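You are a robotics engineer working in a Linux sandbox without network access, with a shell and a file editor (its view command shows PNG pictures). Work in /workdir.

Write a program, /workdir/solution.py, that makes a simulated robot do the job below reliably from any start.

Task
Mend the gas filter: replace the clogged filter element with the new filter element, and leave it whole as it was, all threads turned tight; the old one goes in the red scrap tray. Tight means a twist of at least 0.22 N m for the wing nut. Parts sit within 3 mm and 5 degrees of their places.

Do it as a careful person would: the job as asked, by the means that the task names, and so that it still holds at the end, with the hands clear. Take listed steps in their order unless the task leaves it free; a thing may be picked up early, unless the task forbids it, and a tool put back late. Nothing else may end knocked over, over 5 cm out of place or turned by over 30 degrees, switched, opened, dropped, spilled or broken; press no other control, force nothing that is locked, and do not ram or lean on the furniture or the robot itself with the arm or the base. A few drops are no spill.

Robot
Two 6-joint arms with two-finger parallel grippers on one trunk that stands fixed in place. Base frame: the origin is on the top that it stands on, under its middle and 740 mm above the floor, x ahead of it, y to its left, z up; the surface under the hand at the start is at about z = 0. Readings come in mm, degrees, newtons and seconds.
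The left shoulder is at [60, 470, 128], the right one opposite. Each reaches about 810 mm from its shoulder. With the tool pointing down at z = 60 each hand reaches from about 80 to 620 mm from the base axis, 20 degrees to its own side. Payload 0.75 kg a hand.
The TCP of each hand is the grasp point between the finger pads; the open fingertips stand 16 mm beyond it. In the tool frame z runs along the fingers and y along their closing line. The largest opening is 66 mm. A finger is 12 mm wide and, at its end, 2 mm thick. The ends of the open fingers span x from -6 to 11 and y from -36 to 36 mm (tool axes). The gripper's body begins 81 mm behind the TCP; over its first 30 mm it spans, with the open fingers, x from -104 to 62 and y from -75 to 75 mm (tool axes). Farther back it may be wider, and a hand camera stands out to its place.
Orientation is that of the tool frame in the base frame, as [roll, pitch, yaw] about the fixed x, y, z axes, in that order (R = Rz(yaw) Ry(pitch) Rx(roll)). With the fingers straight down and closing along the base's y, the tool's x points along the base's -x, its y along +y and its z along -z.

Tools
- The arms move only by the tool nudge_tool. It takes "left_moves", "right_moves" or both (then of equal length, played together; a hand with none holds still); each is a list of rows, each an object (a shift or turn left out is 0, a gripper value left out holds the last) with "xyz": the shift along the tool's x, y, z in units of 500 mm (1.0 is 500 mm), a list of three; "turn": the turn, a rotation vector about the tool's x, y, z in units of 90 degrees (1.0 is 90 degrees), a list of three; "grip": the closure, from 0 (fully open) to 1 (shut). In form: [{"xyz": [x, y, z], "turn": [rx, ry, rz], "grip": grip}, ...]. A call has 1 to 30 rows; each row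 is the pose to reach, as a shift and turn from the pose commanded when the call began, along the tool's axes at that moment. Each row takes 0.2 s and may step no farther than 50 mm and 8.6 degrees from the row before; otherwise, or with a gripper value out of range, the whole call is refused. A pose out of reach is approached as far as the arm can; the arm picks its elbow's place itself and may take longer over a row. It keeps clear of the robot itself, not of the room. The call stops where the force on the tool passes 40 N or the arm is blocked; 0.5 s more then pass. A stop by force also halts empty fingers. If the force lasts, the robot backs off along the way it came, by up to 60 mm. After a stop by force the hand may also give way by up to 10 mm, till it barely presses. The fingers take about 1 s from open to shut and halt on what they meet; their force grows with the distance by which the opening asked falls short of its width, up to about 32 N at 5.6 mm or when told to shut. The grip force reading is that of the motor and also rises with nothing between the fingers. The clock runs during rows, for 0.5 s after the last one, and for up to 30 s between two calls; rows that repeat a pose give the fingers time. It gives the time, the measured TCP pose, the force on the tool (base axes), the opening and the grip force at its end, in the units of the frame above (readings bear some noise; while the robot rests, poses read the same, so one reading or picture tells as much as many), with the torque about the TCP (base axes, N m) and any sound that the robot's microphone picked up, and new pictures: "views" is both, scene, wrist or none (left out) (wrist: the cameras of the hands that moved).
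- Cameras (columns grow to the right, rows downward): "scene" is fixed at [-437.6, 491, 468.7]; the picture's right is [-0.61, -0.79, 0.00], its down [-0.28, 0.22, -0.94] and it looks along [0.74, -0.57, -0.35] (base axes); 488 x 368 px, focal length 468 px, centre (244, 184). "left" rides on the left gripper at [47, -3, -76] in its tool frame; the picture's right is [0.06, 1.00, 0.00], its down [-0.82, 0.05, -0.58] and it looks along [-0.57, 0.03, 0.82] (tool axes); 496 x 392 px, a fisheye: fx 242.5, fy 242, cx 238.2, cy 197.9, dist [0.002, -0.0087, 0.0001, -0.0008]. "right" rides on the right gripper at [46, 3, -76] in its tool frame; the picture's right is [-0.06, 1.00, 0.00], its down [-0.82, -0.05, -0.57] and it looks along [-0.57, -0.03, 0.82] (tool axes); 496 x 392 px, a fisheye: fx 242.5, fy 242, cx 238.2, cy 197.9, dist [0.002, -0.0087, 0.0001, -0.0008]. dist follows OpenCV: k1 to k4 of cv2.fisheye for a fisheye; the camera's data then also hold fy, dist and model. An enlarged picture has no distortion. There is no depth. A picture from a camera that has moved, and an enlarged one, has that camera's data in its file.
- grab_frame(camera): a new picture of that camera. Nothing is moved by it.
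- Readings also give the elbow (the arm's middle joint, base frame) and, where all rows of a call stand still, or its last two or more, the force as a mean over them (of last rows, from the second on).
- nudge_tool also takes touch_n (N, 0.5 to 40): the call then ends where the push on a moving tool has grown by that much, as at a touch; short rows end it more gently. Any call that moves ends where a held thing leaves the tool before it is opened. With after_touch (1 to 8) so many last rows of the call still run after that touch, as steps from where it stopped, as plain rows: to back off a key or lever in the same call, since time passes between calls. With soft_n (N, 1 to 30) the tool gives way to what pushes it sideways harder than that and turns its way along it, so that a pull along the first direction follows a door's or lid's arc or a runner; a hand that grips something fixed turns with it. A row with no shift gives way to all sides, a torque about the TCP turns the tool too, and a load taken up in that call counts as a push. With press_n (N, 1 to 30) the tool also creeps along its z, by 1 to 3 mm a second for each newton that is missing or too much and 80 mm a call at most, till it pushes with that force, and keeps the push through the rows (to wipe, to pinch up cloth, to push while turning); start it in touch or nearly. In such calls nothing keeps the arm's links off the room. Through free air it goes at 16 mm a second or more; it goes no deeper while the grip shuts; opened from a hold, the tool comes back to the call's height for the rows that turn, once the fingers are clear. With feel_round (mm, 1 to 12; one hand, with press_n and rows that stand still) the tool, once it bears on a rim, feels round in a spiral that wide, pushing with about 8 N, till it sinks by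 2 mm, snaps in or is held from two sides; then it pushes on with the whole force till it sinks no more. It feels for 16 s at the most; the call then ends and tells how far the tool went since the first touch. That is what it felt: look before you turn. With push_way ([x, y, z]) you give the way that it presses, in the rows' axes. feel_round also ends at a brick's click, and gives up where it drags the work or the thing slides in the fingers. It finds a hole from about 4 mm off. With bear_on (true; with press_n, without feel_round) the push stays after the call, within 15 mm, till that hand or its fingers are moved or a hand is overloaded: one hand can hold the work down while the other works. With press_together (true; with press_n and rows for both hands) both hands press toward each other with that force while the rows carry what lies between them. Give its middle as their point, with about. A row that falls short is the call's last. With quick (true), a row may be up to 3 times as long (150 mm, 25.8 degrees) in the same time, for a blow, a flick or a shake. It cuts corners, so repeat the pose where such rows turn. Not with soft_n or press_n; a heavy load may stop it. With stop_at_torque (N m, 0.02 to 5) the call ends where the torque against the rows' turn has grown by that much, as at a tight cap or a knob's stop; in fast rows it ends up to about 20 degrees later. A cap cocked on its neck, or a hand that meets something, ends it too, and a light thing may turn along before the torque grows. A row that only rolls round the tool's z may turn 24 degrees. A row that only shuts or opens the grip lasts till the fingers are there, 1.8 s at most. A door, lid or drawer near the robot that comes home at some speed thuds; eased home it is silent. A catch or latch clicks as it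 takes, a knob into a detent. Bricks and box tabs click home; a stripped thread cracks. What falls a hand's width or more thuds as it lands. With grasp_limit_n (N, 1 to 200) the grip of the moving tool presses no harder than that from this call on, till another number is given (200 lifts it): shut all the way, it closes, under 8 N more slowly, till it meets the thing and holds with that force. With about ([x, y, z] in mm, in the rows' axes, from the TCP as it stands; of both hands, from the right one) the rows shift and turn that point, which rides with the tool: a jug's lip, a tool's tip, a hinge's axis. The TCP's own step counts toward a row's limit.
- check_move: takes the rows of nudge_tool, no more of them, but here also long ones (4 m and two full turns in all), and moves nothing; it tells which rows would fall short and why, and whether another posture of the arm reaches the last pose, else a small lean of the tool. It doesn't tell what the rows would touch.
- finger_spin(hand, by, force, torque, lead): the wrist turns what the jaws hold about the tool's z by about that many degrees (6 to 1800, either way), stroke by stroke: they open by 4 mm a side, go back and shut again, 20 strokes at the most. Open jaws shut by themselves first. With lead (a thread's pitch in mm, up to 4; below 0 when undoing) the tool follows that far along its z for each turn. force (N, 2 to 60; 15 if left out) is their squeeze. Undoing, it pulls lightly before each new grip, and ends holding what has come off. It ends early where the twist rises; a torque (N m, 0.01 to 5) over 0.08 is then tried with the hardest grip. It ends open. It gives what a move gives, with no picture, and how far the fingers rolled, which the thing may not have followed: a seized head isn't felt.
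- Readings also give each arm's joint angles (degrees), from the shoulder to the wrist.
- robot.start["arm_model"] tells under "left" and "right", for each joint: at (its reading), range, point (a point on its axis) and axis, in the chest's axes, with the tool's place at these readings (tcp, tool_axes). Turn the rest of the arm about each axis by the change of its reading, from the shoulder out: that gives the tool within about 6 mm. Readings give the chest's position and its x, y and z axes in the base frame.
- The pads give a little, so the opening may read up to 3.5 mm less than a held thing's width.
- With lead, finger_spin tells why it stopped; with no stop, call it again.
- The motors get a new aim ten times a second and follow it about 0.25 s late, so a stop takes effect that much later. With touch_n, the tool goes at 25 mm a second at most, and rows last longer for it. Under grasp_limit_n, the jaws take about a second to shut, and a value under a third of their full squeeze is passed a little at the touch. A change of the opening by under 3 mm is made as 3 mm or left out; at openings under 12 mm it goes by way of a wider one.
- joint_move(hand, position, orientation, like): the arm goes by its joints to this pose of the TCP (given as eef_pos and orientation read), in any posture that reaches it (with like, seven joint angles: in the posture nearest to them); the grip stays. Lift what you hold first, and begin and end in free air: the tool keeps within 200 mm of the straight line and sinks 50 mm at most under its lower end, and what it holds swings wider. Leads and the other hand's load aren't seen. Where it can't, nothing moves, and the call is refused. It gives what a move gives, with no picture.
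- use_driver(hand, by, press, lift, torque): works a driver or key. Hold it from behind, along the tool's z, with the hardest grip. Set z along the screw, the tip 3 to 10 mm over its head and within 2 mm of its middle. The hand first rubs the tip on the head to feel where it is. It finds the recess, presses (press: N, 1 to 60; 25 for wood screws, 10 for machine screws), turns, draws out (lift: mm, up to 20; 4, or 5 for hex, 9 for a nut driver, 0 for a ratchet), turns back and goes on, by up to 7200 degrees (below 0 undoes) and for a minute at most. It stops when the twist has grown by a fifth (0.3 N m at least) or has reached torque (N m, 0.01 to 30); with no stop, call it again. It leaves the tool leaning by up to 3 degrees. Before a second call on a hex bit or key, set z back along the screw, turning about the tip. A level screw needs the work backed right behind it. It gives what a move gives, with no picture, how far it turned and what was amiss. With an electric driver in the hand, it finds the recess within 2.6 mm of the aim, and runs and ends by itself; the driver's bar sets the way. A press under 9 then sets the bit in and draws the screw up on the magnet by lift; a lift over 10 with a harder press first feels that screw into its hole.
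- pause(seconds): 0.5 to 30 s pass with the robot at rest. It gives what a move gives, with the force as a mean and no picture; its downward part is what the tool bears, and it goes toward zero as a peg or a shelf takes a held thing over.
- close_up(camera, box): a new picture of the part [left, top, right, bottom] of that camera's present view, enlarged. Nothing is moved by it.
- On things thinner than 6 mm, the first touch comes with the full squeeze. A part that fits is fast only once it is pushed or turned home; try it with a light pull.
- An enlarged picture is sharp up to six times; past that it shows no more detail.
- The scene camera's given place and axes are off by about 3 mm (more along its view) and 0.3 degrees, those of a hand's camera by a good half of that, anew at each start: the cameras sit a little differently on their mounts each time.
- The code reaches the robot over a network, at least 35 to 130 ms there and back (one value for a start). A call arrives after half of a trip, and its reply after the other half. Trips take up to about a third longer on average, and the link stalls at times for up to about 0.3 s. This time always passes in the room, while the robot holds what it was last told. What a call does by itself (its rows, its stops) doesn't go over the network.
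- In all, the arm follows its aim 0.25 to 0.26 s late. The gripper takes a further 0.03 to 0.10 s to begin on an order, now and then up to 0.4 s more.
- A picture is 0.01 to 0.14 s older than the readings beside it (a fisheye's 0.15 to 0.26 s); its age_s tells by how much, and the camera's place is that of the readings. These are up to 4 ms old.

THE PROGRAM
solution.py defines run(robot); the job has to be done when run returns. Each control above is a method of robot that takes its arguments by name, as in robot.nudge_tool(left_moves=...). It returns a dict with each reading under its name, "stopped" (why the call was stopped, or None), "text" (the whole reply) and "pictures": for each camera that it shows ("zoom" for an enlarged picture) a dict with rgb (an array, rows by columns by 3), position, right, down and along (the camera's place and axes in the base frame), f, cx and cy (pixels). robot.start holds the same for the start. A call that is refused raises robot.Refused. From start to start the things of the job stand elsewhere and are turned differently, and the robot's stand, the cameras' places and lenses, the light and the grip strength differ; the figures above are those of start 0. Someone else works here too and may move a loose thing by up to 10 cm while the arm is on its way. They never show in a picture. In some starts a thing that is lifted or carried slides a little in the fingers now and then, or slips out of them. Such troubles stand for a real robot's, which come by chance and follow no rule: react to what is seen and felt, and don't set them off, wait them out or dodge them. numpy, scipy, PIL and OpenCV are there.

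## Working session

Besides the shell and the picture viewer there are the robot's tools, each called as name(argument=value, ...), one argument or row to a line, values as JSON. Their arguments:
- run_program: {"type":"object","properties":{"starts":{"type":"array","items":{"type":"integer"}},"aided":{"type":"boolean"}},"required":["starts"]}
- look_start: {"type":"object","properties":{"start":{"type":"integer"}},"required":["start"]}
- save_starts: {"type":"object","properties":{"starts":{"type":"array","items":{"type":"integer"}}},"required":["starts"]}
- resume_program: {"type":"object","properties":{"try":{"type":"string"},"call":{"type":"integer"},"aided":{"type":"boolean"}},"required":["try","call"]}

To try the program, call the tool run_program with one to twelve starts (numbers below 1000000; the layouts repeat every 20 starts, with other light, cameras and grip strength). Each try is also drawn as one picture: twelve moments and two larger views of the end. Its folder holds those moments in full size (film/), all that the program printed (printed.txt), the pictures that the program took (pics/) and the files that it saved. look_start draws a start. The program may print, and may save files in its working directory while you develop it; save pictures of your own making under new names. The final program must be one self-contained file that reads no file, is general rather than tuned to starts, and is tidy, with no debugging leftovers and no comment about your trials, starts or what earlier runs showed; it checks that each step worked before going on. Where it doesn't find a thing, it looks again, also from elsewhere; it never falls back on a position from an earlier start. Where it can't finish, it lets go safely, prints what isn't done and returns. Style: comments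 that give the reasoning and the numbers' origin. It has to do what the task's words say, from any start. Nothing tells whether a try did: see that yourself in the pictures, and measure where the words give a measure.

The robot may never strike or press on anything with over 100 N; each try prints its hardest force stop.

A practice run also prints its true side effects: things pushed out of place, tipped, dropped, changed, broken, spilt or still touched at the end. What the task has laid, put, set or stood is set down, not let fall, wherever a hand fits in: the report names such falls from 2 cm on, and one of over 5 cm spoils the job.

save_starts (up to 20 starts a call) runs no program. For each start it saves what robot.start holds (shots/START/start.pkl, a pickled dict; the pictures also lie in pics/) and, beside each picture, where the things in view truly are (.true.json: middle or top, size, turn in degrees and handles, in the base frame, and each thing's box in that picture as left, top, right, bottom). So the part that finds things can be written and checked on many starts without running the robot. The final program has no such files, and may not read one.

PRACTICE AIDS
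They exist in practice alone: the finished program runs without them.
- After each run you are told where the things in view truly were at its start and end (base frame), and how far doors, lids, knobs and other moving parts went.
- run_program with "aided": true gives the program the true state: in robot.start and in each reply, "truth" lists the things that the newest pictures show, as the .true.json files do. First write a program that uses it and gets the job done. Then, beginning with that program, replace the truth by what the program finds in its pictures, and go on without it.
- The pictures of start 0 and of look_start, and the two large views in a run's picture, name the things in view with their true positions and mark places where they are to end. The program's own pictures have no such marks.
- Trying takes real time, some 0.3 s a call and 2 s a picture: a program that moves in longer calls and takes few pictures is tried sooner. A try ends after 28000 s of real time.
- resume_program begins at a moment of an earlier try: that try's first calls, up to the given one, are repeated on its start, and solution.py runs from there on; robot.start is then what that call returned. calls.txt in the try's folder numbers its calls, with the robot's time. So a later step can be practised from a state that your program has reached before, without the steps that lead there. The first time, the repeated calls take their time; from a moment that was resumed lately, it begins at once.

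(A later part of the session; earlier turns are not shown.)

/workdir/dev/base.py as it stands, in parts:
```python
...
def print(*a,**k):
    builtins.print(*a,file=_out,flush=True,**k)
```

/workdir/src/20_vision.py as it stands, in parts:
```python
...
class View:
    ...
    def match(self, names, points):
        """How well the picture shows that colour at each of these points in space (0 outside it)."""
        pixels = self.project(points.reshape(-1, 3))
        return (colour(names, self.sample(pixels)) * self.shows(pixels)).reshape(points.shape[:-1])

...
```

```bash
cd /workdir; cat > dev/slides.py <<'E'
import sys,re,glob,numpy as np
for r in sys.argv[1:]:
    for l in open(r+'/dbg.txt'):
        m=re.match(r'\[(\d+)\] grip (.*?) \[(.*?)\] origin \[(.*?)\] \[(.*?)\]',l)
        if m:
            x=np.array(m[3].split(),float);h=np.array(m[5].split(),float)
            if np.abs(x[:3]).max()>2 or np.abs(x[3:5]).max()>2.5 or h.sum()<70: print(r[5:],l.strip()[:150], re.search(r'fits/(\d+)',l)[1])
        if re.search('miss|travel higher|>>|not seen',l) and 'torque grew' not in l: print(r[5:],l.strip()[:170])
E
python3 dev/slides.py runs/019_start* runs/018_start*
```

```text
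019_start10 [216] grip bowl [-0.49 -0.21  0.29 -0.01 -0.08  1.18] origin [ 2.84 -0.2  35.57] [19 21] [0.09 0.66] [0.3  0.1  0.31 0.27 0.46 3.45] fits/037_grip.jpg 037
019_start10 [216]       travel higher 190.43 190.43
019_start10 [221]       travel higher 190.43 32.02
019_start10 [236]       travel higher 183.0 0.0
019_start10 [258]       miss 2 [-2.67  0.43  4.6 ] [ 3.  20.   6.7] [80.39 37.01 36.28 -2.64 93.82 80.26]
019_start10 [263]       miss 2 [0.35 1.49 8.47] [ 1.5 12.6  4.2] [80.32 47.56 31.18 -2.01 98.89 79.98]
019_start10 [277]       miss 2 [ 1.65 -0.76 -9.56] [ 0.4  2.  -4.3] [80.3  47.6  28.71 -2.21 99.64 79.42]
019_start10 [351]       travel higher 183.0 183.0
019_start10 [358]       travel higher 183.0 123.35
019_start10 [382] grip bowl [-0.34 -0.23  0.34  0.   -0.08 -1.06] origin [ 3.59 -0.43 35.82] [21 20] [0.1  0.62] [0.23 0.08 0.22 0.26 0.46 2.72] fits/073_grip.jpg 073
019_start11 [251]       miss 2 [-4.72 -0.53 -0.77] [ -3.6 -14.9  -5.6] [78.22 44.45 27.73  1.35 75.23 78.7 ]
019_start11 [252]       miss 3 [ 1.44 -1.82  6.77] [ 2.9 15.3  3. ] [78.9  44.98 27.91  0.91 75.4  79.21]
019_start11 [258]       miss 2 [-1.45  1.86  3.78] [-0.3  0.  -3.3] [ 78.7   62.08  25.29   1.26  76.98 149.01]
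019_start11 [259]       miss 3 [-0.48 -1.28 -8.72] [ 0.9  4.6 -0.6] [ 78.85  62.04  23.19   1.21  77.99 148.85]
019_start11 [260]       miss 4 [0.11 1.68 6.13] [ 4.3 20.8 -0.3] [ 78.88  60.89  28.18   1.14  74.82 148.83]
019_start12 [50]       miss 2 [ 0.33 -0.05  7.31] [ 0.3 -0.1  3.5] [ 71.76  -2.4  109.38  -1.93  72.66  69.99]
019_start12 [253]       miss 2 [-1.46 -1.9   4.89] [ 2.4 20.2  6.4] [84.62 38.81 35.09 -2.31 82.53 84.58]
019_start13 [185]       miss 2 [ 3.16 -1.84  2.22] [-5.8 -8.6 -6.5] [ 53.81   9.91  64.19   4.01 103.9   54.27]
019_start13 [207]       miss 2 [-1.23 -2.9   8.09] [0.5 0.1 3.1] [ 30.28  -5.72  84.81   4.1  100.47  30.56]
019_start13 [338]       miss 2 [ 0.97 -1.94  8.35] [ -7.8 -12.   -3.8] [54.9  41.48 40.34  3.71 96.84 55.21]
019_start13 [339]       miss 3 [-0.28  0.25  9.83] [13.3 17.2  3.9] [54.62 41.42 40.75  3.84 96.85 55.04]
019_start13 [340]       miss 4 [-0.43  0.72  3.94] [ 1.1  0.3 -5.1] [54.58 40.46 41.33  3.83 96.35 55.19]
019_start13 [474]       miss 3 [1.23 0.14 4.13] [ 1.5  3.8 -0.1] [62.32 20.52 81.64  3.   75.24 59.82]
019_start13 [475]       miss 4 [-0.12 -2.45 -4.46] [-0.7 -3.2 -2.7] [62.25 20.47 80.05  3.12 76.51 59.5 ]
019_start14 [50]       miss 2 [-0.6   0.23  5.47] [ 7.4 18.   2.7] [ 66.55  47.17  31.74   1.04 102.75  69.31]
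019_start14 [61]       miss 2 [ 0.4  -0.43  4.83] [ 8.4 17.8  1.7] [ 66.76  44.17  42.94   1.33  94.1  135.99]
019_start14 [73]       miss 6 [-1.   -1.43 -3.74] [ -6.  -12.7  -3.1] [ 66.78  43.8   41.98   1.03  94.57 136.71]
019_start14 [281]       miss 2 [-0.83 -1.6  -5.56] [-0.8 -0.2 -4.1] [82.4  46.61 38.7   2.21 57.06 12.02]
019_start14 [282]       miss 3 [-0.25 -0.66  4.47] [ 2.7 21.1  1.5] [82.44 46.68 40.24  2.21 56.07 12.04]
019_start14 [462]   >> nudge_tool stopped in row 3 (right hand): the force on the tool passed its limit at 40 N (the readings are from after the stop); the commanded pose is now the 
019_start15 [83]       miss 4 [2.06 1.5  4.27] [-3.2 -5.5 -0.8] [ 63.9    1.54 109.74  -0.81  67.93 135.86]
019_start15 [260]       miss 2 [ 0.34 -0.83 -5.24] [ 2.9  9.6 -1.7] [76.8  50.95 39.43 -0.95 79.15 77.06]
019_start15 [261]       miss 3 [ 0.74 -1.26 -6.78] [ -4.  -15.2  -2.2] [76.77 51.53 38.   -0.73 80.33 76.52]
019_start15 [262]       miss 4 [-0.2   0.92  4.67] [-0.3 -3.6  0.6] [76.77 52.03 39.15 -1.14 79.55 77.19]
019_start15 [271]       miss 2 [1.57 2.03 3.93] [-1.1 -3.9 -4.1] [ 63.39 -31.76 134.62  -0.78  76.53  63.03]
019_start15 [343] grip bowl [ 0.03 -0.03  2.73 -0.14 -0.    0.75] origin [ 2.73  0.07 37.78] [85 24] [0.41 0.77] [0.21 0.04 0.22 0.17 0.23 1.86] fits/065_grip.jpg 065
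019_start16 [265]       miss 2 [-0.64 -0.18  6.89] [ 0.7  9.4 -1.3] [ 83.61  58.85  14.87 -10.72  79.88  10.58]
019_start16 [266]       miss 3 [ -0.21   0.65 -16.55] [-0.5 -5.7  1.1] [ 83.7   57.28  14.   -10.96  80.28  11.17]
019_start16 [267]       miss 4 [ 0.47 -1.08 35.78] [ 1.9 13.9 -0.9] [ 83.71  59.77  18.05 -10.7   77.9   10.74]
019_start16 [268]       miss 5 [  1.12   3.27 -39.57] [ 0.1 -5.2 -0.1] [ 83.78  55.31  13.92 -10.96  80.61  11.18]
019_start16 [269]       miss 6 [ 1.68 -2.18 20.63] [ 0.6  5.9 -0.1] [ 83.75  59.66  15.71 -10.46  78.98  10.62]
019_start16 [270]       miss 7 [0.98 1.39 7.13] [ 1.2  8.1 -3.4] [ 83.71  56.81  18.87 -10.7   78.13  11.01]
019_start16 [280]       miss 2 [0.07 2.58 5.13] [ 1.5 10.7 -2.6] [ 83.43  55.26  36.1  -11.15  67.88  11.37]
019_start16 [281]       miss 3 [-0.84 -1.48 -3.96] [ 2.6 22.7 -0.5] [ 83.42  54.55  36.24 -11.21  66.66  11.61]
019_start16 [282]       miss 4 [-0.49 -0.12 -5.53] [0.9 8.5 1.1] [ 83.46  54.44  36.03 -11.3   67.33  11.95]
019_start16 [292]       miss 2 [-0.11  2.21  3.36] [ 0.  -0.9 -4.5] [ 83.3   52.11  27.66 -10.78  75.52  12.6 ]
019_start16 [369] grip bowl [ 0.25  0.02 -0.3  -0.   -0.06  0.14] origin [ 3.38  0.19 34.58] [42 21] [0.2  0.66] [0.23 0.05 0.21 0.19 0.28 2.21] fits/066_grip.jpg 066
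019_start16 [438]       miss 2 [-2.33  3.33 -2.3 ] [ 0.9 11.5  1.6] [ 82.52  20.89  76.45 -10.67  85.38  80.3 ]
019_start17 [220] grip bowl [-1.45 -0.17 -0.88 -0.   -3.72 -0.76] origin [-0.99 -0.16 33.71] [ 9 33] [0.04 1.  ] [0.39 0.15 0.31 0.28 0.96 5.43] fits/041_grip.jpg 041
019_start17 [227] grip bowl [ 0.44 -0.03  1.39 -0.09  3.07  1.31] origin [ 0.68 -0.18 35.16] [129  32] [0.6 1. ] [0.11 0.06 0.13 0.19 0.19 1.11] fits/043_grip.jpg 043
019_start17 [260]       miss 2 [-3.27  0.6   6.2 ] [0.6 3.9 2.1] [ 80.82  47.03  32.68  -0.05  90.07 151.26]
019_start17 [275]       miss 2 [0.39 0.96 3.98] [-0.1 -0.2  2.1] [ 71.38 -33.99 136.31  -0.77  80.38  71.38]
019_start17 [352] grip bowl [-0.84 -0.25 -0.31  0.1  -2.27  1.86] origin [ 0.92 -0.52 37.07] [22 27] [0.1  0.82] [0.47 0.11 0.26 0.26 1.25 4.08] fits/069_grip.jpg 069
019_start18 [247]       miss 2 [ 0.86 -0.23  6.92] [ 2.3 21.  -1.1] [83.96 59.08 30.28  0.15 82.81 84.06]
019_start18 [248]       miss 3 [-1.46  2.43  3.97] [ 0.8 11.2 -3.4] [83.86 58.48 30.85 -0.3  83.2  84.16]
019_start18 [249]       miss 4 [-1.51 -2.09 -5.58] [ 0.7  0.4 -3.6] [83.84 58.62 28.91 -0.06 83.71 83.41]
019_start18 [251]       miss 6 [ 0.06 -0.64 -5.35] [ -1.7 -14.4  -1.7] [84.   58.24 29.65 -0.19 83.65 84.08]
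019_start18 [254]       miss 9 [ 1.57 -0.26  4.29] [ 1.2 23.3 -1. ] [84.05 58.45 31.04  0.1  82.37 83.94]
019_start18 [412]       miss 2 [ 0.06 -2.42 -5.69] [ 0.3  0.7 -2.7] [ 93.34 -15.31 120.03  -0.44  75.71  93.31]
019_start18 [524] grip wing nut [ 0.26  0.02  2.02 -0.18 -1.31 -0.28] origin [ 1.82 -0.05 19.67] [16 36 25 34] [0.2  1.   0.86 0.92] [0.2  0.04 0.37 0.21 0.27 0.1 142
018_start1 [7]       miss 1 [ 0.9 -0.7  4.2] [-1.5 -5.8 -4.8] [ 68.39  -1.17  79.36  -0.57 102.23  68.22] [ 0.15  0.6  -0.27 -0.18 -0.13 -0.1 ] [0.15 0.6  0.27 0.18 0.13 0.1 ]
018_start1 [154]       miss 1 [-0.69  3.59  4.04] [ 1.4  0.9 -4.1] [ 94.85   5.96 119.94  -1.97  54.64 165.13] [-0.01 -0.59 -0.3   0.18  0.12  0.09] [0.15 0.59 0.3  0.18 0.12 0.14]
018_start1 [216]       miss 1 [ 1.27 -0.99 -3.92] [ 1.4  4.4 -0.1] [ 75.97 -18.77 122.03  -1.58  75.21  75.88] [ 0.15 -0.62  0.32 -0.18  0.13 -0.19] [0.15 0.62 0.32 0.18 0.13 0.19]
018_start1 [252]       miss 1 [ 4.65  1.4  -0.19] [ -0.7 -14.8  -5.7] [86.69 38.   37.72 -0.57 74.08 86.16] [ 0.15  0.62 -0.37  0.18 -0.18  0.16] [0.15 0.62 0.37 0.18 0.18 0.16]
018_start1 [258]       miss 2 [0.91 2.38 6.11] [ 0.6 18.5 -1.7] [86.44 53.89 40.95 -1.09 69.35 86.02] [ 0.04 -0.62  0.35  0.18 -0.12 -0.1 ] [0.14 0.62 0.35 0.18 0.18 0.15]
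018_start1 [262]       miss 1 [-0.02  0.35  6.15] [ 0.7 16.6 -1.7] [86.24 50.4  43.4  -0.49 69.12 85.61] [-0.03 -0.62  0.32  0.03  0.18  0.03] [0.14 0.62 0.32 0.18 0.18 0.15]
018_start1 [336]       miss 1 [2.11 0.44 3.75] [-1.8 -7.7 -2.6] [75.31 14.48 84.48 -1.08 81.4  77.23] [-0.14  0.7  -0.32  0.18  0.18 -0.15] [0.14 0.7  0.32 0.18 0.18 0.15]
018_start1 [359]       miss 1 [ 2.16 -2.24 -3.1 ] [ 4.9  4.3 -0.5] [ 45.43 -20.54 125.55  -0.56  73.59  44.92] [-0.15 -0.8   0.3  -0.17  0.18 -0.16] [0.15 0.8  0.3  0.17 0.18 0.16]
018_start1 [378]       miss 1 [1.75 1.56 4.27] [-1.2 -6.6 -1.6] [75.57 15.39 87.93 -2.09 77.24 77.41] [ 0.13  0.67 -0.3   0.16  0.18  0.16] [0.13 0.67 0.3  0.16 0.18 0.16]
018_start1 [439]       miss 1 [1.4  3.09 4.13] [-2.9 -7.3 -2. ] [75.22 14.43 88.11 -0.51 77.53 75.38] [-0.11  0.63 -0.32 -0.13  0.21 -0.14] [0.11 0.63 0.32 0.13 0.21 0.14]
018_start1 [457]   >> nudge_tool stopped in row 4 (right hand): the held thing left the tool; the commanded pose is now the measured one ['stopped in row 4 (right hand): the held th
018_start2 [28]       miss 1 [ 2.49  0.79 -4.31] [-2.  -4.2 -5. ] [ 60.38  -0.85  77.06   2.41 104.65  60.93] [-0.15 -0.6  -0.27  0.18  0.13 -0.1 ] [0.15 0.6  0.27 0.18 0.13 0.1 ]
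018_start2 [29]       miss 1 [-0.78 -2.34  5.16] [ -3.4 -12.7  -7.4] [ 74.37  24.27  43.32   1.86 114.66  74.63] [ 0.15  0.6  -0.27 -0.18  0.13  0.1 ] [0.15 0.6  0.27 0.18 0.13 0.1 
018_start2 [40]       miss 1 [ 0.64  0.72 -7.05] [3.1 4.2 3.8] [ 56.65 -18.96  95.12   2.57 104.5   57.15] [ 0.15 -0.66  0.34 -0.18  0.13  0.1 ] [0.15 0.66 0.34 0.18 0.13 0.1 ]
018_start2 [45]       miss 1 [ 3.01 -0.86  3.77] [-1.5 -6.7 -4.4] [ 71.25  -1.23  79.09   2.09 104.28 -78.05] [ 0.15  0.6  -0.34  0.18  0.13 -0.1 ] [0.15 0.6  0.34 0.18 0.13 0.1 ]
018_start2 [150]       miss 1 [0.24 1.96 4.09] [ 0.1  0.4 -5. ] [ 83.95   2.33 124.36   2.58  54.74  -5.69] [-0.09 -0.62 -0.34  0.1   0.14 -0.08] [0.16 0.62 0.34 0.18 0.14 0.08]
018_start2 [172]       miss 1 [ 1.31 -3.72  2.52] [6.9 1.8 1. ] [ 15.3  -20.32 128.68   3.39  72.75  15.27] [-0.15 -0.63  0.35 -0.16 -0.14 -0.08] [0.15 0.63 0.35 0.16 0.14 0.08]
018_start2 [227]       miss 1 [1.59 2.1  8.85] [ 0.4  0.4 -5.1] [ 40.58  15.39 100.79   2.56  66.04 110.82] [-0.07 -0.55 -0.35 -0.15  0.14 -0.04] [0.14 0.55 0.35 0.15 0.14 0.16]
018_start2 [250]       miss 1 [-0.35 -1.45  6.34] [1.9 9.5 4.2] [ 74.69  41.5   27.34   1.87 101.7   75.  ] [ 0.14  0.55 -0.35 -0.15  0.14  0.16] [0.14 0.55 0.35 0.15 0.14 0.16]
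018_start2 [257]       miss 2 [ 1.58 -2.61 -2.59] [ -3.4 -13.1  -1.1] [74.69 50.25 45.57  2.35 85.32 75.02] [ 0.12  0.11 -0.29 -0.17  0.16  0.14] [0.12 0.61 0.29 0.17 0.16 0.14]
018_start2 [258]       miss 3 [ 0.89 -3.22 -3.81] [2.5 9.8 1.7] [74.66 50.32 45.2   2.28 85.5  75.01] [-0.12 -0.61  0.41 -0.16 -0.16 -0.14] [0.12 0.61 0.41 0.17 0.16 0.14]
018_start2 [259]       miss 4 [1.03 1.29 5.76] [ 3.8 17.4  1.9] [74.55 49.97 47.7   2.32 83.99 74.8 ] [-0.12 -0.61  0.41 -0.17 -0.16 -0.06] [0.12 0.61 0.41 0.17 0.16 0.14]
018_start2 [264]       miss 1 [ 1.9   1.91 10.93] [ 0.7 -0.3 -3.8] [74.58 49.89 43.83  2.31 88.34 75.1 ] [-0.12 -0.61 -0.36 -0.04  0.14 -0.14] [0.12 0.61 0.36 0.17 0.14 0.14]
018_start2 [271]       miss 1 [ 0.24  1.5  -5.19] [-0.9 -2.9 -4.7] [74.59 46.44 31.12  2.37 99.76 75.14] [-0.09 -0.61 -0.36 -0.17  0.14 -0.01] [0.12 0.61 0.36 0.17 0.14 0.14]
018_start2 [278]       miss 1 [-0.74  1.29  4.17] [-1.2 -2.1 -2.1] [ 45.5  -34.29 136.39   2.31  80.49   1.27] [ 0.12  0.67 -0.36 -0.17  0.14 -0.14] [0.12 0.67 0.36 0.17 0.14 0.14]
018_start2 [313]       miss 1 [-3.17  2.45  0.87] [-2.9 -6.  -2.2] [ 60.3    0.46 103.41   1.32  78.45  60.84] [ 0.11  0.44 -0.36 -0.17  0.15  0.16] [0.11 0.44 0.36 0.17 0.15 0.16]
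018_start2 [361]       miss 1 [-3.65  0.77 -2.26] [4.7 7.9 1. ] [ 60.48  -0.24 102.78   1.45  78.93  60.83] [ 0.11 -0.54  0.38 -0.18 -0.16 -0.14] [0.11 0.54 0.38 0.18 0.16 0.14]
018_start2 [412]       miss 1 [1.43 3.94 1.57] [-2.6 -6.2 -2.5] [ 60.84   0.52 106.78   1.47  74.83  61.27] [ 0.09  0.61 -0.36  0.16  0.16  0.14] [0.09 0.61 0.36 0.16 0.16 0.14]
018_start2 [590]       miss 1 [-1.54 -1.71 -4.99] [3.  6.4 2.2] [ 54.57 -11.03 103.51   2.76  88.72  54.85] [-0.14 -0.62  0.38 -0.21 -0.12 -0.16] [0.14 0.62 0.38 0.21 0.12 0.16]
018_start3 [7]       miss 1 [ 1.2 -1.9  6.5] [-2.4 -6.9 -5.3] [ 68.27  -0.51  79.06  -0.13 102.69  68.18] [ 0.15  0.6  -0.27 -0.18  0.03 -0.1 ] [0.15 0.6  0.27 0.18 0.13 0.1 ]
018_start3 [42]       miss 1 [ 0.88 -2.68  5.71] [-1.2 -5.5 -4.9] [ 71.66  -3.19  81.75   0.76 100.37 -78.04] [ 0.15  0.6  -0.27 -0.18 -0.13 -0.1 ] [0.15 0.6  0.27 0.18 0.13 0.1 ]
018_start3 [47]       miss 1 [-3.24  2.99  2.24] [-4.4 -7.2 -1.3] [62.38 20.9  76.54  1.12 81.33 63.67] [-0.16  0.61 -0.27 -0.19 -0.11  0.1 ] [0.16 0.61 0.27 0.19 0.11 0.1 ]
018_start3 [139]       miss 1 [-0.24 -0.52 -5.32] [ 0.5  2.1 -4.3] [ 63.38  20.36  75.98   1.17  81.72 -35.92] [-0.01 -0.62 -0.29  0.02  0.11 -0.07] [0.15 0.62 0.29 0.16 0.11 0.15]
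018_start3 [151]       miss 1 [0.78 2.22 7.27] [-0.8  1.8 -5.2] [ 80.23  19.75 100.03   1.17  59.07   9.88] [-0.07 -0.66 -0.31  0.05  0.13 -0.13] [0.15 0.66 0.31 0.16 0.13 0.13]
018_start3 [219]       miss 1 [0.41 1.15 4.13] [-0.3  0.3 -5.7] [ 73.87   0.58 121.54   2.45  56.81  93.81] [-0.11 -0.68 -0.38 -0.17  0.21  0.01] [0.14 0.68 0.38 0.17 0.21 0.13]
018_start3 [241]       miss 1 [-0.42  1.78 -5.73] [-2.2 -3.2 -4.9] [62.82 20.04 60.83  0.97 96.6  63.9 ] [ 0.03 -0.68 -0.38 -0.17  0.23 -0.12] [0.14 0.68 0.38 0.17 0.23 0.13]
018_start3 [247]       miss 2 [ 0.5  -0.52  4.55] [ 3.5  8.5 -0.9] [68.11 45.47 41.14  1.5  58.16 -1.65] [ 0.14 -0.67  0.38  0.14 -0.23  0.13] [0.14 0.67 0.38 0.15 0.23 0.13]
018_start3 [248]       miss 3 [ 1.9  -0.62  3.57] [ 8.3 20.5  1.5] [68.15 45.34 41.18  1.79 58.26 -2.01] [-0.03 -0.67  0.36 -0.15 -0.23 -0.13] [0.14 0.67 0.38 0.15 0.23 0.13]
018_start3 [251]       miss 6 [-0.44  0.05  4.12] [ 1.2  0.8 -0.9] [68.   44.76 42.59  1.59 56.83 -1.66] [-0.08  0.67  0.31 -0.15 -0.19 -0.13] [0.14 0.67 0.31 0.15 0.19 0.13]
018_start3 [252]       miss 7 [-0.85  0.85 -9.18] [ -4.8 -14.3  -4.7] [68.   44.63 40.35  1.34 58.99 -1.63] [ 0.06  0.67 -0.26 -0.15  0.16 -0.13] [0.14 0.67 0.26 0.15 0.16 0.13]
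018_start3 [257]       miss 1 [ 1.22  2.05 23.36] [ 7.9 18.  -1.8] [68.03 52.67 44.17  1.54 56.53 -1.86] [-0.01 -0.67  0.22 -0.08 -0.14  0.13] [0.14 0.67 0.22 0.15 0.14 0.13]
018_start3 [265]       miss 1 [-0.37 -1.71 -4.89] [5.1 6.9 0.8] [50.6   7.01 95.1   2.2  74.87 50.52] [-0.14 -0.67  0.22 -0.15  0.14  0.13] [0.14 0.67 0.22 0.15 0.14 0.13]
018_start3 [386]       miss 1 [-0.69  0.26  4.37] [-4.  -8.1 -2.4] [62.77 22.03 77.57  0.63 79.48 63.61] [ 0.14  0.7  -0.38  0.14  0.16  0.14] [0.14 0.7  0.38 0.14 0.16 0.14]
018_start3 [439] grip wing nut [ 0.03 -0.01  5.11  0.17 -1.05 -1.06] origin [ 3.38 -0.06 22.85] [ 7 36 35 26] [0.09 1.   0.95 0.93] [0.15 0.03 0.3  0.21 0.29 0.1 087
018_start4 [2]       miss 1 [-1.  -1.9 -3.4] [2.7 2.4 2. ] [ 46.65 -22.19  98.7    0.29 102.94  76.58] [ 0.15 -0.6  -0.27  0.18  0.13  0.1 ] [0.15 0.6  0.27 0.18 0.13 0.1 ]
018_start4 [6]       miss 1 [3.  2.8 8.3] [-2.4 -5.6 -4.9] [ 68.55  -1.61  80.67  -0.63 102.1   68.48] [ 0.15  0.6  -0.27 -0.18 -0.13 -0.1 ] [0.15 0.6  0.27 0.18 0.13 0.1 ]
018_start4 [12]       miss 1 [-1.25 -1.01 -4.4 ] [0.9 7.1 3. ] [ 71.87  -6.26 103.55  -4.33  83.25  21.6 ] [-0.15 -0.6   0.27 -0.18 -0.13 -0.1 ] [0.15 0.6  0.27 0.18 0.13 0.1 ]
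018_start4 [15]       miss 1 [1.65 1.87 3.66] [-2.3 -7.3 -1.1] [ 74.09   5.86  96.46  -3.69  79.03 -26.77] [ 0.15  0.6  -0.27  0.18 -0.13 -0.1 ] [0.15 0.6  0.27 0.18 0.13 0.1 ]
018_start4 [40]       miss 1 [ 1.9  -0.51  4.29] [-2.  -6.6 -5.2] [ 74.42  -1.39  79.53  -4.4  103.45 -76.46] [ 0.15  0.6  -0.27 -0.18  0.13 -0.1 ] [0.15 0.6  0.27 0.18 0.13 0.1 ]
018_start4 [134]       miss 1 [ 0.24  0.26 -5.11] [ 0.2  0.7 -4.6] [ 73.86   5.68  97.91  -3.98  77.4  -26.64] [-0.07 -0.6  -0.27  0.09  0.13 -0.11] [0.18 0.6  0.27 0.18 0.13 0.11]
018_start4 [145]       miss 1 [-0.08  3.3   3.67] [ 0.7  0.2 -5.6] [ 95.36   8.42 116.86  -4.4   56.4  164.64] [ 0.14 -0.64 -0.27  0.18  0.13 -0.11] [0.18 0.64 0.27 0.18 0.13 0.11]
018_start4 [150]       miss 1 [ 0.79 -0.24  4.15] [-1.7 -7.3 -2.3] [73.42  6.37 97.8  -3.85 77.27 71.14] [-0.18  0.64 -0.27 -0.16  0.13 -0.13] [0.18 0.64 0.27 0.16 0.13 0.13]
018_start4 [164]       miss 1 [ 3.09 -3.66  0.01] [5.1 3.4 0.7] [ 35.47 -25.93 132.33  -2.52  73.6   34.46] [-0.18 -0.62  0.3   0.16 -0.15 -0.11] [0.18 0.62 0.3  0.16 0.15 0.11]
018_start4 [165]       miss 2 [0.69 3.1  3.92] [-3.4 -3.1 -2.1] [ 35.24 -24.73 132.21  -4.33  74.41  34.66] [ 0.18  0.57 -0.34 -0.14  0.14  0.11] [0.18 0.57 0.34 0.14 0.14 0.11]
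018_start4 [211] grip bowl [ 1.69  0.25 -2.8   0.04 -1.17 -0.45] origin [ 4.16  0.24 32.76] [ 2 34] [0.01 1.  ] [0.67 0.12 0.49 0.29 1.15 6.58] fits/035_grip.jpg 035
018_start4 [212]       miss 1 [-2.79 -2.67 -5.21] [1.6 5.9 0.6] [ 78.79 -20.74 123.64  -4.24  76.99  77.83] [ 0.18 -0.41  0.31 -0.14 -0.16  0.13] [0.18 0.41 0.31 0.14 0.16 0.13]
018_start4 [218] grip bowl [-0.6  -0.14  2.02  0.07 -0.02 -0.21] origin [ 3.55  0.07 34.77] [117   7] [0.55 0.22] [0.18 0.06 0.21 0.19 0.34 1.47] fits/037_grip.j 037
018_start4 [219]       miss 1 [ 1.11 -4.26 -1.27] [-1.7  1.6  3.2] [ 89.22  -9.09 139.1   -2.59  50.58  87.25] [-0.18  0.41  0.31  0.14 -0.16 -0.13] [0.18 0.41 0.31 0.14 0.16 0.13]
018_start4 [249]       miss 1 [ 2.34 -2.19 -2.44] [-0.5 -7.4 -2.1] [87.04 47.65 20.31 -5.53 81.54 85.73] [ 0.18  0.39 -0.32 -0.14  0.19  0.11] [0.18 0.39 0.32 0.14 0.19 0.11]
018_start4 [250]       miss 2 [-1.91 -2.47 10.87] [ 0.3 21.   4.6] [86.42 44.88 28.22 -4.75 76.62 85.94] [-0.18 -0.39  0.32  0.14 -0.19 -0.07] [0.18 0.39 0.32 0.14 0.19 0.11]
018_start4 [254]       miss 1 [-2.97 -0.34 -9.41] [-0.4 -6.9 -0.6] [86.37 48.23 30.6  -4.49 75.62 40.9 ] [-0.18  0.39  0.32  0.14 -0.19 -0.11] [0.18 0.39 0.32 0.14 0.19 0.11]
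018_start4 [256]       miss 3 [0.78 0.62 7.46] [ 0.6 14.3  2.2] [86.74 47.83 34.35 -4.66 73.24 40.58] [ 0.07 -0.41  0.32 -0.14 -0.19  0.11] [0.18 0.41 0.32 0.14 0.19 0.11]
018_start4 [257]       miss 4 [0.41 0.53 4.21] [-0.2 -4.3 -3.5] [86.78 47.82 33.78 -4.89 73.63 40.94] [-0.06  0.19 -0.41  0.03  0.24  0.11] [0.18 0.41 0.41 0.14 0.24 0.11]
018_start4 [259]       miss 1 [-0.05 -2.81 -9.77] [ -1.3 -13.7   0. ] [86.64 58.64 29.67 -4.56 73.36 41.1 ] [-0.16  0.41 -0.41  0.14 -0.24 -0.11] [0.18 0.41 0.41 0.14 0.24 0.11]
018_start4 [264]       miss 1 [-0.27  1.97 15.51] [ 0.5 21.1 -1.7] [86.45 55.61 36.59 -4.61 71.68 40.97] [ 0.04 -0.41  0.41 -0.02  0.24  0.05] [0.18 0.41 0.41 0.14 0.24 0.11]
018_start4 [345] grip bowl [ 1.88  0.1  -3.28  0.01 -0.57 -0.03] origin [ 4.06  0.03 32.75] [ 0 34] [0. 1.] [1.06 0.13 0.74 0.29 1.56 6.78] fits/063_grip.jpg dat 063
018_start4 [374]       miss 1 [ 0.13 -4.23 -0.68] [ 4.7  2.7 -0.1] [ 35.85 -25.57 129.68  -2.72  75.94  34.8 ] [-0.17 -0.49  0.41  0.16 -0.18 -0.12] [0.17 0.49 0.41 0.16 0.18 0.12]
018_start4 [392]       miss 1 [-1.91  0.88  5.32] [-1.5 -6.6 -2.4] [73.28  7.39 99.06 -4.85 75.5  71.14] [ 0.17  0.49 -0.41 -0.14  0.16  0.16] [0.17 0.49 0.41 0.14 0.16 0.16]
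018_start6 [7]       miss 1 [ 1.  -2.   3.5] [-2.3 -6.  -5. ] [ 68.32  -0.78  78.75  -0.19 102.59  68.13] [ 0.15  0.6  -0.27  0.11 -0.1  -0.1 ] [0.15 0.6  0.27 0.18 0.13 0.1 ]
018_start6 [44]       miss 1 [ 0.64 -1.59  5.27] [-2.5 -6.4 -5.7] [ 72.84  -0.93  79.06  -1.8  103.39 -77.38] [ 0.15  0.6  -0.27 -0.18  0.13 -0.1 ] [0.15 0.6  0.27 0.18 0.13 0.1 ]
018_start6 [148]       miss 1 [-0.31  1.99  4.17] [ 0.2  0.2 -5.1] [ 85.82   1.18 125.89  -1.11  52.89 130.84] [ 0.03 -0.6  -0.27  0.04  0.13 -0.09] [0.16 0.6  0.27 0.19 0.13 0.12]
018_start6 [153]       miss 1 [1.47 1.48 3.81] [-2.8 -7.4 -1.8] [65.62  9.02 94.11 -0.69 78.55 60.61] [-0.16  0.6  -0.27  0.19  0.13 -0.12] [0.16 0.6  0.27 0.19 0.13 0.12]
018_start6 [219]       miss 1 [1.02 1.27 5.53] [ 1.2  0.8 -4.4] [ 40.72  10.48 108.43  -0.62  62.24  85.68] [-0.21 -0.54 -0.33 -0.17  0.14  0.17] [0.21 0.54 0.33 0.17 0.14 0.17]
018_start6 [244]   >> nudge_tool None ['right hand out of reach, approached as far as the arm can: row 12 (row 12: the arm is stretched; short by 4.0 mm and 0.0 degrees)']
018_start6 [251]       miss 1 [-0.21  2.77 18.27] [ 0.9 16.3 -1.7] [84.47 57.95 32.15 -1.71 75.68 84.46] [ 0.03 -0.54  0.34 -0.04  0.1   0.07] [0.21 0.54 0.34 0.15 0.1  0.13]
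018_start6 [259]       miss 1 [ 1.02  1.32 -4.63] [-0.1  8.8 -0.4] [85.29  9.11 92.34 -1.35 78.13 85.41] [ 0.21 -0.54  0.45  0.15 -0.22  0.13] [0.21 0.54 0.45 0.15 0.22 0.13]
018_start6 [377]       miss 1 [-0.15  2.3   4.65] [-2.5 -6.6 -1.5] [65.88 10.02 95.53 -1.98 76.69 60.54] [ 0.16  0.68 -0.26  0.18  0.17  0.12] [0.16 0.68 0.26 0.18 0.17 0.12]
018_start7 [6]       miss 1 [-1.7 -0.4  6.5] [-2.7 -6.4 -5.1] [ 67.82  -0.65  79.2   -0.28 102.52  68.02] [ 0.15  0.6  -0.27  0.18 -0.13 -0.1 ] [0.15 0.6  0.27 0.18 0.13 0.1 ]
018_start7 [9]       miss 1 [-2.36 -1.39 -3.33] [3.6 7.3 3.1] [70.19 -5.37 94.72 -0.86 90.23 69.94] [ 0.15 -0.6   0.27 -0.18 -0.13  0.1 ] [0.15 0.6  0.27 0.18 0.13 0.1 ]
018_start7 [15]       miss 1 [-0.56  2.29  3.64] [-2. -5. -1.] [ 70.88  -3.5  107.58  -0.64  76.2  -29.21] [ 0.15  0.6  -0.27 -0.18 -0.13 -0.1 ] [0.15 0.6  0.27 0.18 0.13 0.1 ]
018_start7 [22]       miss 1 [-0.6   2.56  3.43] [-1.4 -5.8 -1.5] [ 69.95  -3.87 107.92  -0.52  76.29  70.13] [ 0.15  0.6  -0.27 -0.18 -0.13 -0.1 ] [0.15 0.6  0.27 0.18 0.13 0.1 ]
018_start7 [25]       miss 1 [ 3.63  3.48 -0.85] [ 0.4 -0.7 -3.1] [ 70.19  -5.93  83.36  -0.33 101.81  70.17] [-0.15 -0.6  -0.27  0.18  0.13 -0.1 ] [0.15 0.6  0.27 0.18 0.13 0.1 ]
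018_start7 [27]       miss 1 [-2.99 -5.14 -0.61] [ -2.6 -11.7  -8.1] [ 75.36  23.6   43.17  -0.33 113.35  74.88] [ 0.15  0.55 -0.27  0.12  0.13  0.1 ] [0.15 0.55 0.27 0.18 0.13 0.1 
018_start7 [37]       miss 1 [-3.7   4.33 -0.31] [6.  8.9 4.7] [ 54.73  13.04  59.44   0.3  107.36  55.28] [-0.15 -0.58  0.28  0.18 -0.14 -0.1 ] [0.15 0.58 0.28 0.18 0.14 0.1 ]
018_start7 [51]       miss 1 [ 3.18 -1.52 -2.18] [2.  5.5 2.1] [ 70.55  -4.17 109.14  -0.08  73.84  71.02] [-0.13 -0.58  0.28  0.18 -0.14  0.15] [0.13 0.58 0.28 0.18 0.14 0.15]
018_start7 [159]       miss 1 [-0.31  3.    4.71] [-0.8  0.9 -5.9] [ 94.61   5.18 120.9    0.08  52.96 163.92] [ 0.01 -0.55 -0.3   0.    0.11  0.03] [0.1  0.55 0.3  0.14 0.11 0.17]
018_start7 [168]       miss 1 [-1.9  -3.92  1.38] [1.1 0.8 3.7] [ 69.99  -0.81 111.28  -0.23  69.66  70.72] [ 0.11  0.45  0.3  -0.15 -0.15  0.19] [0.11 0.45 0.3  0.15 0.15 0.19]
018_start7 [210]       miss 1 [-0.66  0.15  4.8 ] [ 0.8  1.  -4.6] [ 20.47 -32.   134.85  -0.16  76.75  90.16] [-0.17 -0.45 -0.35  0.13  0.19 -0.26] [0.17 0.45 0.35 0.13 0.19 0.26]
018_start7 [233]       miss 1 [3.03 3.68 0.01] [ 4.8  4.3 -0.3] [ 40.13 -16.57 120.11  -0.22  76.32 109.73] [ 0.15 -0.51  0.39 -0.12  0.21  0.26] [0.15 0.51 0.39 0.12 0.21 0.26]
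018_start7 [240]       miss 1 [0.71 2.38 3.41] [ 1.   1.3 -5.1] [ 39.34  -8.5  130.78   0.39  57.92 108.88] [-0.15 -0.49 -0.39 -0.12  0.21  0.26] [0.15 0.49 0.39 0.12 0.21 0.26]
018_start7 [246]       miss 1 [ 1.54 -2.49  3.95] [ 0.6 -0.1 -3.7] [ 40.77 -14.86 121.38  -0.46  73.33 110.75] [ 0.17 -0.49 -0.39 -0.12  0.21  0.26] [0.17 0.49 0.39 0.12 0.21 0.26]
018_start7 [267]       miss 2 [-1.94 -0.95  7.87] [ 3.8 17.4  5.1] [78.58 35.22 40.2  -0.19 86.91 78.44] [-0.17 -0.55  0.36  0.12 -0.17 -0.02] [0.17 0.55 0.36 0.12 0.17 0.26]
018_start7 [271]       miss 1 [ 0.4   0.5  -5.54] [ -2.8 -15.6  -5. ] [78.96 43.62 35.55 -0.62 91.75 78.76] [ 0.17  0.55 -0.42 -0.12  0.19  0.26] [0.17 0.55 0.42 0.12 0.19 0.26]
018_start7 [274]       miss 2 [1.64 3.78 5.3 ] [ 3.  17.8 -0.3] [78.91 55.18 37.54 -0.29 87.94 78.28] [-0.14 -0.53  0.34  0.09  0.19 -0.23] [0.17 0.53 0.34 0.11 0.19 0.23]
018_start7 [278]       miss 6 [-0.72  0.49  5.52] [ 4.6 19.7  0.1] [78.77 55.83 36.31 -0.37 87.89 78.54] [ 0.17 -0.57  0.34  0.11 -0.16  0.22] [0.17 0.57 0.34 0.11 0.16 0.22]
018_start7 [282]       miss 1 [0.34 1.68 4.18] [ 0.4  2.5 -4.8] [78.87 55.08 32.77 -0.23 90.99 78.71] [ 0.04 -0.57 -0.34 -0.1   0.16 -0.04] [0.17 0.57 0.34 0.11 0.16 0.22]
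018_start7 [283]       miss 2 [-0.03 -1.4  -7.1 ] [ 3.2 16.4  0.9] [78.9  55.12 30.54 -0.23 92.15 78.72] [ 0.05 -0.57 -0.34 -0.11  0.16 -0.12] [0.17 0.57 0.34 0.11 0.16 0.22]
018_start7 [300]       miss 1 [-1.32 -1.45 -4.36] [1.8 0.4 3.6] [ 48.04 -23.79 146.7   -0.26  56.75   2.64] [ 0.13  0.52  0.28 -0.11 -0.12  0.16] [0.13 0.52 0.28 0.11 0.12 0.16]
018_start7 [362]       miss 1 [-1.58  1.27  3.53] [-1.3 -5.5 -3.5] [ 70.09  -3.54 107.75  -0.81  76.05  71.04] [ 0.13  0.54 -0.31  0.11  0.13 -0.21] [0.13 0.54 0.31 0.11 0.13 0.21]
018_start8 [43]       miss 1 [ 0.62 -0.85  5.76] [-1.7 -6.7 -5.2] [ 73.2   -2.59  80.98  -0.98 102.55 -76.94] [ 0.15  0.6  -0.27  0.18 -0.13 -0.1 ] [0.15 0.6  0.27 0.18 0.13 0.1 ]
018_start8 [136]       miss 1 [-0.53 -1.18 -3.87] [-0.2  0.8 -5.3] [ 63.49  21.69  74.2   -1.13  84.55 -38.75] [-0.01 -0.62 -0.27 -0.    0.11  0.1 ] [0.15 0.62 0.27 0.13 0.11 0.1 ]
018_start8 [147]       miss 1 [ 1.33  4.48 11.47] [ 0.1 -0.5 -5.5] [80.42 20.87 99.48 -1.67 61.16 10.39] [-0.05 -0.62 -0.27 -0.05  0.11 -0.1 ] [0.15 0.62 0.27 0.13 0.11 0.1 ]
018_start8 [192]       miss 1 [-0.26  1.66  4.09] [-5.1 -9.8 -4.1] [63.33 21.91 75.36 -2.28 83.69 62.28] [ 0.18  0.66 -0.37 -0.14  0.16  0.16] [0.18 0.66 0.37 0.14 0.16 0.16]
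018_start8 [218]       miss 1 [-0.36  2.05  5.28] [-0.4 -0.2 -5.5] [ 74.42   1.5  119.92  -0.9   59.84  93.95] [-0.18 -0.64 -0.39 -0.17  0.17  0.16] [0.18 0.64 0.39 0.17 0.17 0.16]
018_start8 [244]       miss 1 [-1.91 -1.95 -3.86] [-2.  -8.2 -0.9] [81.66 47.12 33.75 -1.07 73.39 36.63] [-0.18  0.64 -0.42  0.15 -0.19 -0.16] [0.18 0.64 0.42 0.15 0.19 0.16]
018_start8 [245]       miss 2 [-0.09  2.12 11.45] [ 4.1 23.7  3. ] [81.97 46.47 37.51 -1.77 71.68 36.45] [ 0.18 -0.67  0.35 -0.13 -0.19 -0.04] [0.18 0.67 0.35 0.13 0.19 0.16]
018_start8 [251]       miss 1 [ 0.55  5.49 20.85] [ 2.4 14.9 -1.6] [81.77 54.46 39.16 -1.55 70.11 36.49] [ 0.04 -0.67  0.29 -0.05  0.17  0.16] [0.18 0.67 0.29 0.14 0.17 0.16]
018_start8 [279]       miss 1 [-3.64 -2.42 -2.89] [0.6 1.3 3. ] [62.64 22.25 74.26 -0.91 83.58 62.5 ] [-0.17  0.66  0.36  0.12 -0.25 -0.18] [0.17 0.66 0.36 0.12 0.25 0.18]
018_start8 [302]       miss 1 [0.04 1.47 3.94] [-0.1  0.7 -6. ] [62.84 23.51 79.88 -0.86 77.86 62.19] [ 0.03 -0.71 -0.4  -0.11  0.22 -0.11] [0.17 0.71 0.4  0.11 0.22 0.19]
018_start8 [350]       miss 1 [-0.1   1.19  4.02] [ 0.   0.3 -4.5] [62.61 22.79 78.09 -0.35 80.07 62.03] [-0.04 -0.74 -0.46 -0.02  0.27  0.19] [0.17 0.74 0.46 0.09 0.27 0.19]
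018_start8 [377]       miss 1 [-1.29  0.64  5.41] [-5.6 -9.5 -2.9] [63.03 23.04 76.02 -2.15 82.32 62.83] [ 0.17  0.73 -0.46 -0.09  0.23  0.16] [0.17 0.73 0.46 0.09 0.23 0.16]
018_start8 [403]       miss 1 [0.83 2.36 3.35] [-5.7 -9.9 -3.2] [62.97 22.52 74.24 -1.38 84.44 62.48] [-0.04  0.76 -0.47  0.09  0.25 -0.01] [0.17 0.76 0.47 0.09 0.25 0.17]
018_start9 [6]       miss 1 [-0.5 -2.   4.8] [-0.2 -0.5  0.1] [ 68.17  -0.57  78.8   -0.4  102.59  67.84] [ 0.15  0.6  -0.27 -0.18 -0.13 -0.1 ] [0.15 0.6  0.27 0.18 0.13 0.1 ]
018_start9 [37]       miss 1 [ 0.37  2.46 -4.09] [4.4 4.2 4. ] [ 59.19 -21.58  98.08  -1.52 101.59  59.2 ] [ 0.15 -0.64  0.31 -0.18  0.16  0.1 ] [0.15 0.64 0.31 0.18 0.16 0.1 ]
018_start9 [138]       miss 1 [ 0.05 -1.2  -5.23] [ 1.4  1.5 -6.2] [ 67.75   8.84  94.31  -1.51  76.17 -33.55] [-0.1  -0.6  -0.31  0.07  0.13 -0.05] [0.15 0.6  0.31 0.18 0.13 0.09]
018_start9 [140]       miss 1 [ 0.3  -2.53 -3.41] [2.9 6.4 0.6] [ 69.51 -17.93 124.74  -1.35  71.65  69.56] [ 0.15 -0.6   0.27  0.04  0.12  0.09] [0.15 0.6  0.27 0.18 0.12 0.09]
018_start9 [197]       miss 1 [-0.77  0.37  6.78] [-2.7 -6.6 -2.5] [67.32  9.46 94.79 -2.31 75.68 64.66] [ 0.16  0.57 -0.34  0.17  0.17  0.13] [0.16 0.57 0.34 0.17 0.17 0.13]
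018_start9 [249]       miss 2 [-2.09 -1.83  3.5 ] [ 3.6 20.5  4.6] [78.46 39.3  35.99 -2.51 78.26 78.75] [-0.14 -0.78  0.5   0.14 -0.25  0.11] [0.14 0.78 0.5  0.14 0.25 0.16]
018_start9 [253]       miss 1 [ 1.53 -1.09 -4.5 ] [ -2.6 -17.   -5.4] [78.65 45.28 36.04 -2.34 79.4  78.44] [-0.05  0.78 -0.41  0.14  0.21 -0.05] [0.14 0.78 0.41 0.14 0.21 0.16]
018_start9 [258]       miss 1 [ 0.06 -0.08  6.27] [ 3.7 20.1 -0.2] [78.18 55.84 35.44 -1.81 78.35 78.3 ] [-0.   -0.78 -0.39 -0.01  0.18  0.05] [0.14 0.78 0.39 0.14 0.18 0.16]
018_start9 [259]       miss 2 [0.38 1.6  3.69] [ 3.6 21.2  0. ] [78.18 55.07 36.44 -1.79 78.12 78.21] [-0.01 -0.78  0.34 -0.04 -0.1   0.16] [0.14 0.78 0.34 0.14 0.18 0.16]
018_start9 [266]       miss 1 [1.11 2.46 3.82] [ 3.4 15.1  1.1] [78.34 44.7  39.29 -2.11 77.57 78.51] [ 0.1  -0.78  0.38 -0.14  0.18  0.16] [0.14 0.78 0.38 0.14 0.18 0.16]
018_start9 [267]       miss 1 [ 0.16 -2.48 -6.28] [-0.4  6.6 -0.5] [ 95.43  -6.78 111.88  -2.11  72.19  95.84] [ 0.14 -0.78  0.38  0.14  0.18  0.16] [0.14 0.78 0.38 0.14 0.18 0.16]
018_start9 [427]       miss 1 [-0.39 -1.13 -3.95] [0.4 5.8 0.9] [ 80.23 -20.9  125.53  -1.86  73.66  80.75] [ 0.19 -0.71  0.39  0.15 -0.21  0.2 ] [0.19 0.71 0.39 0.15 0.21 0.2 ]
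018_start9 [446]       miss 1 [ 0.6  -0.82  4.64] [-3.1 -7.2 -1.9] [67.49  9.57 95.31 -1.3  75.14 67.38] [-0.18  0.69 -0.39  0.15  0.21 -0.17] [0.18 0.69 0.39 0.15 0.21 0.17]
```

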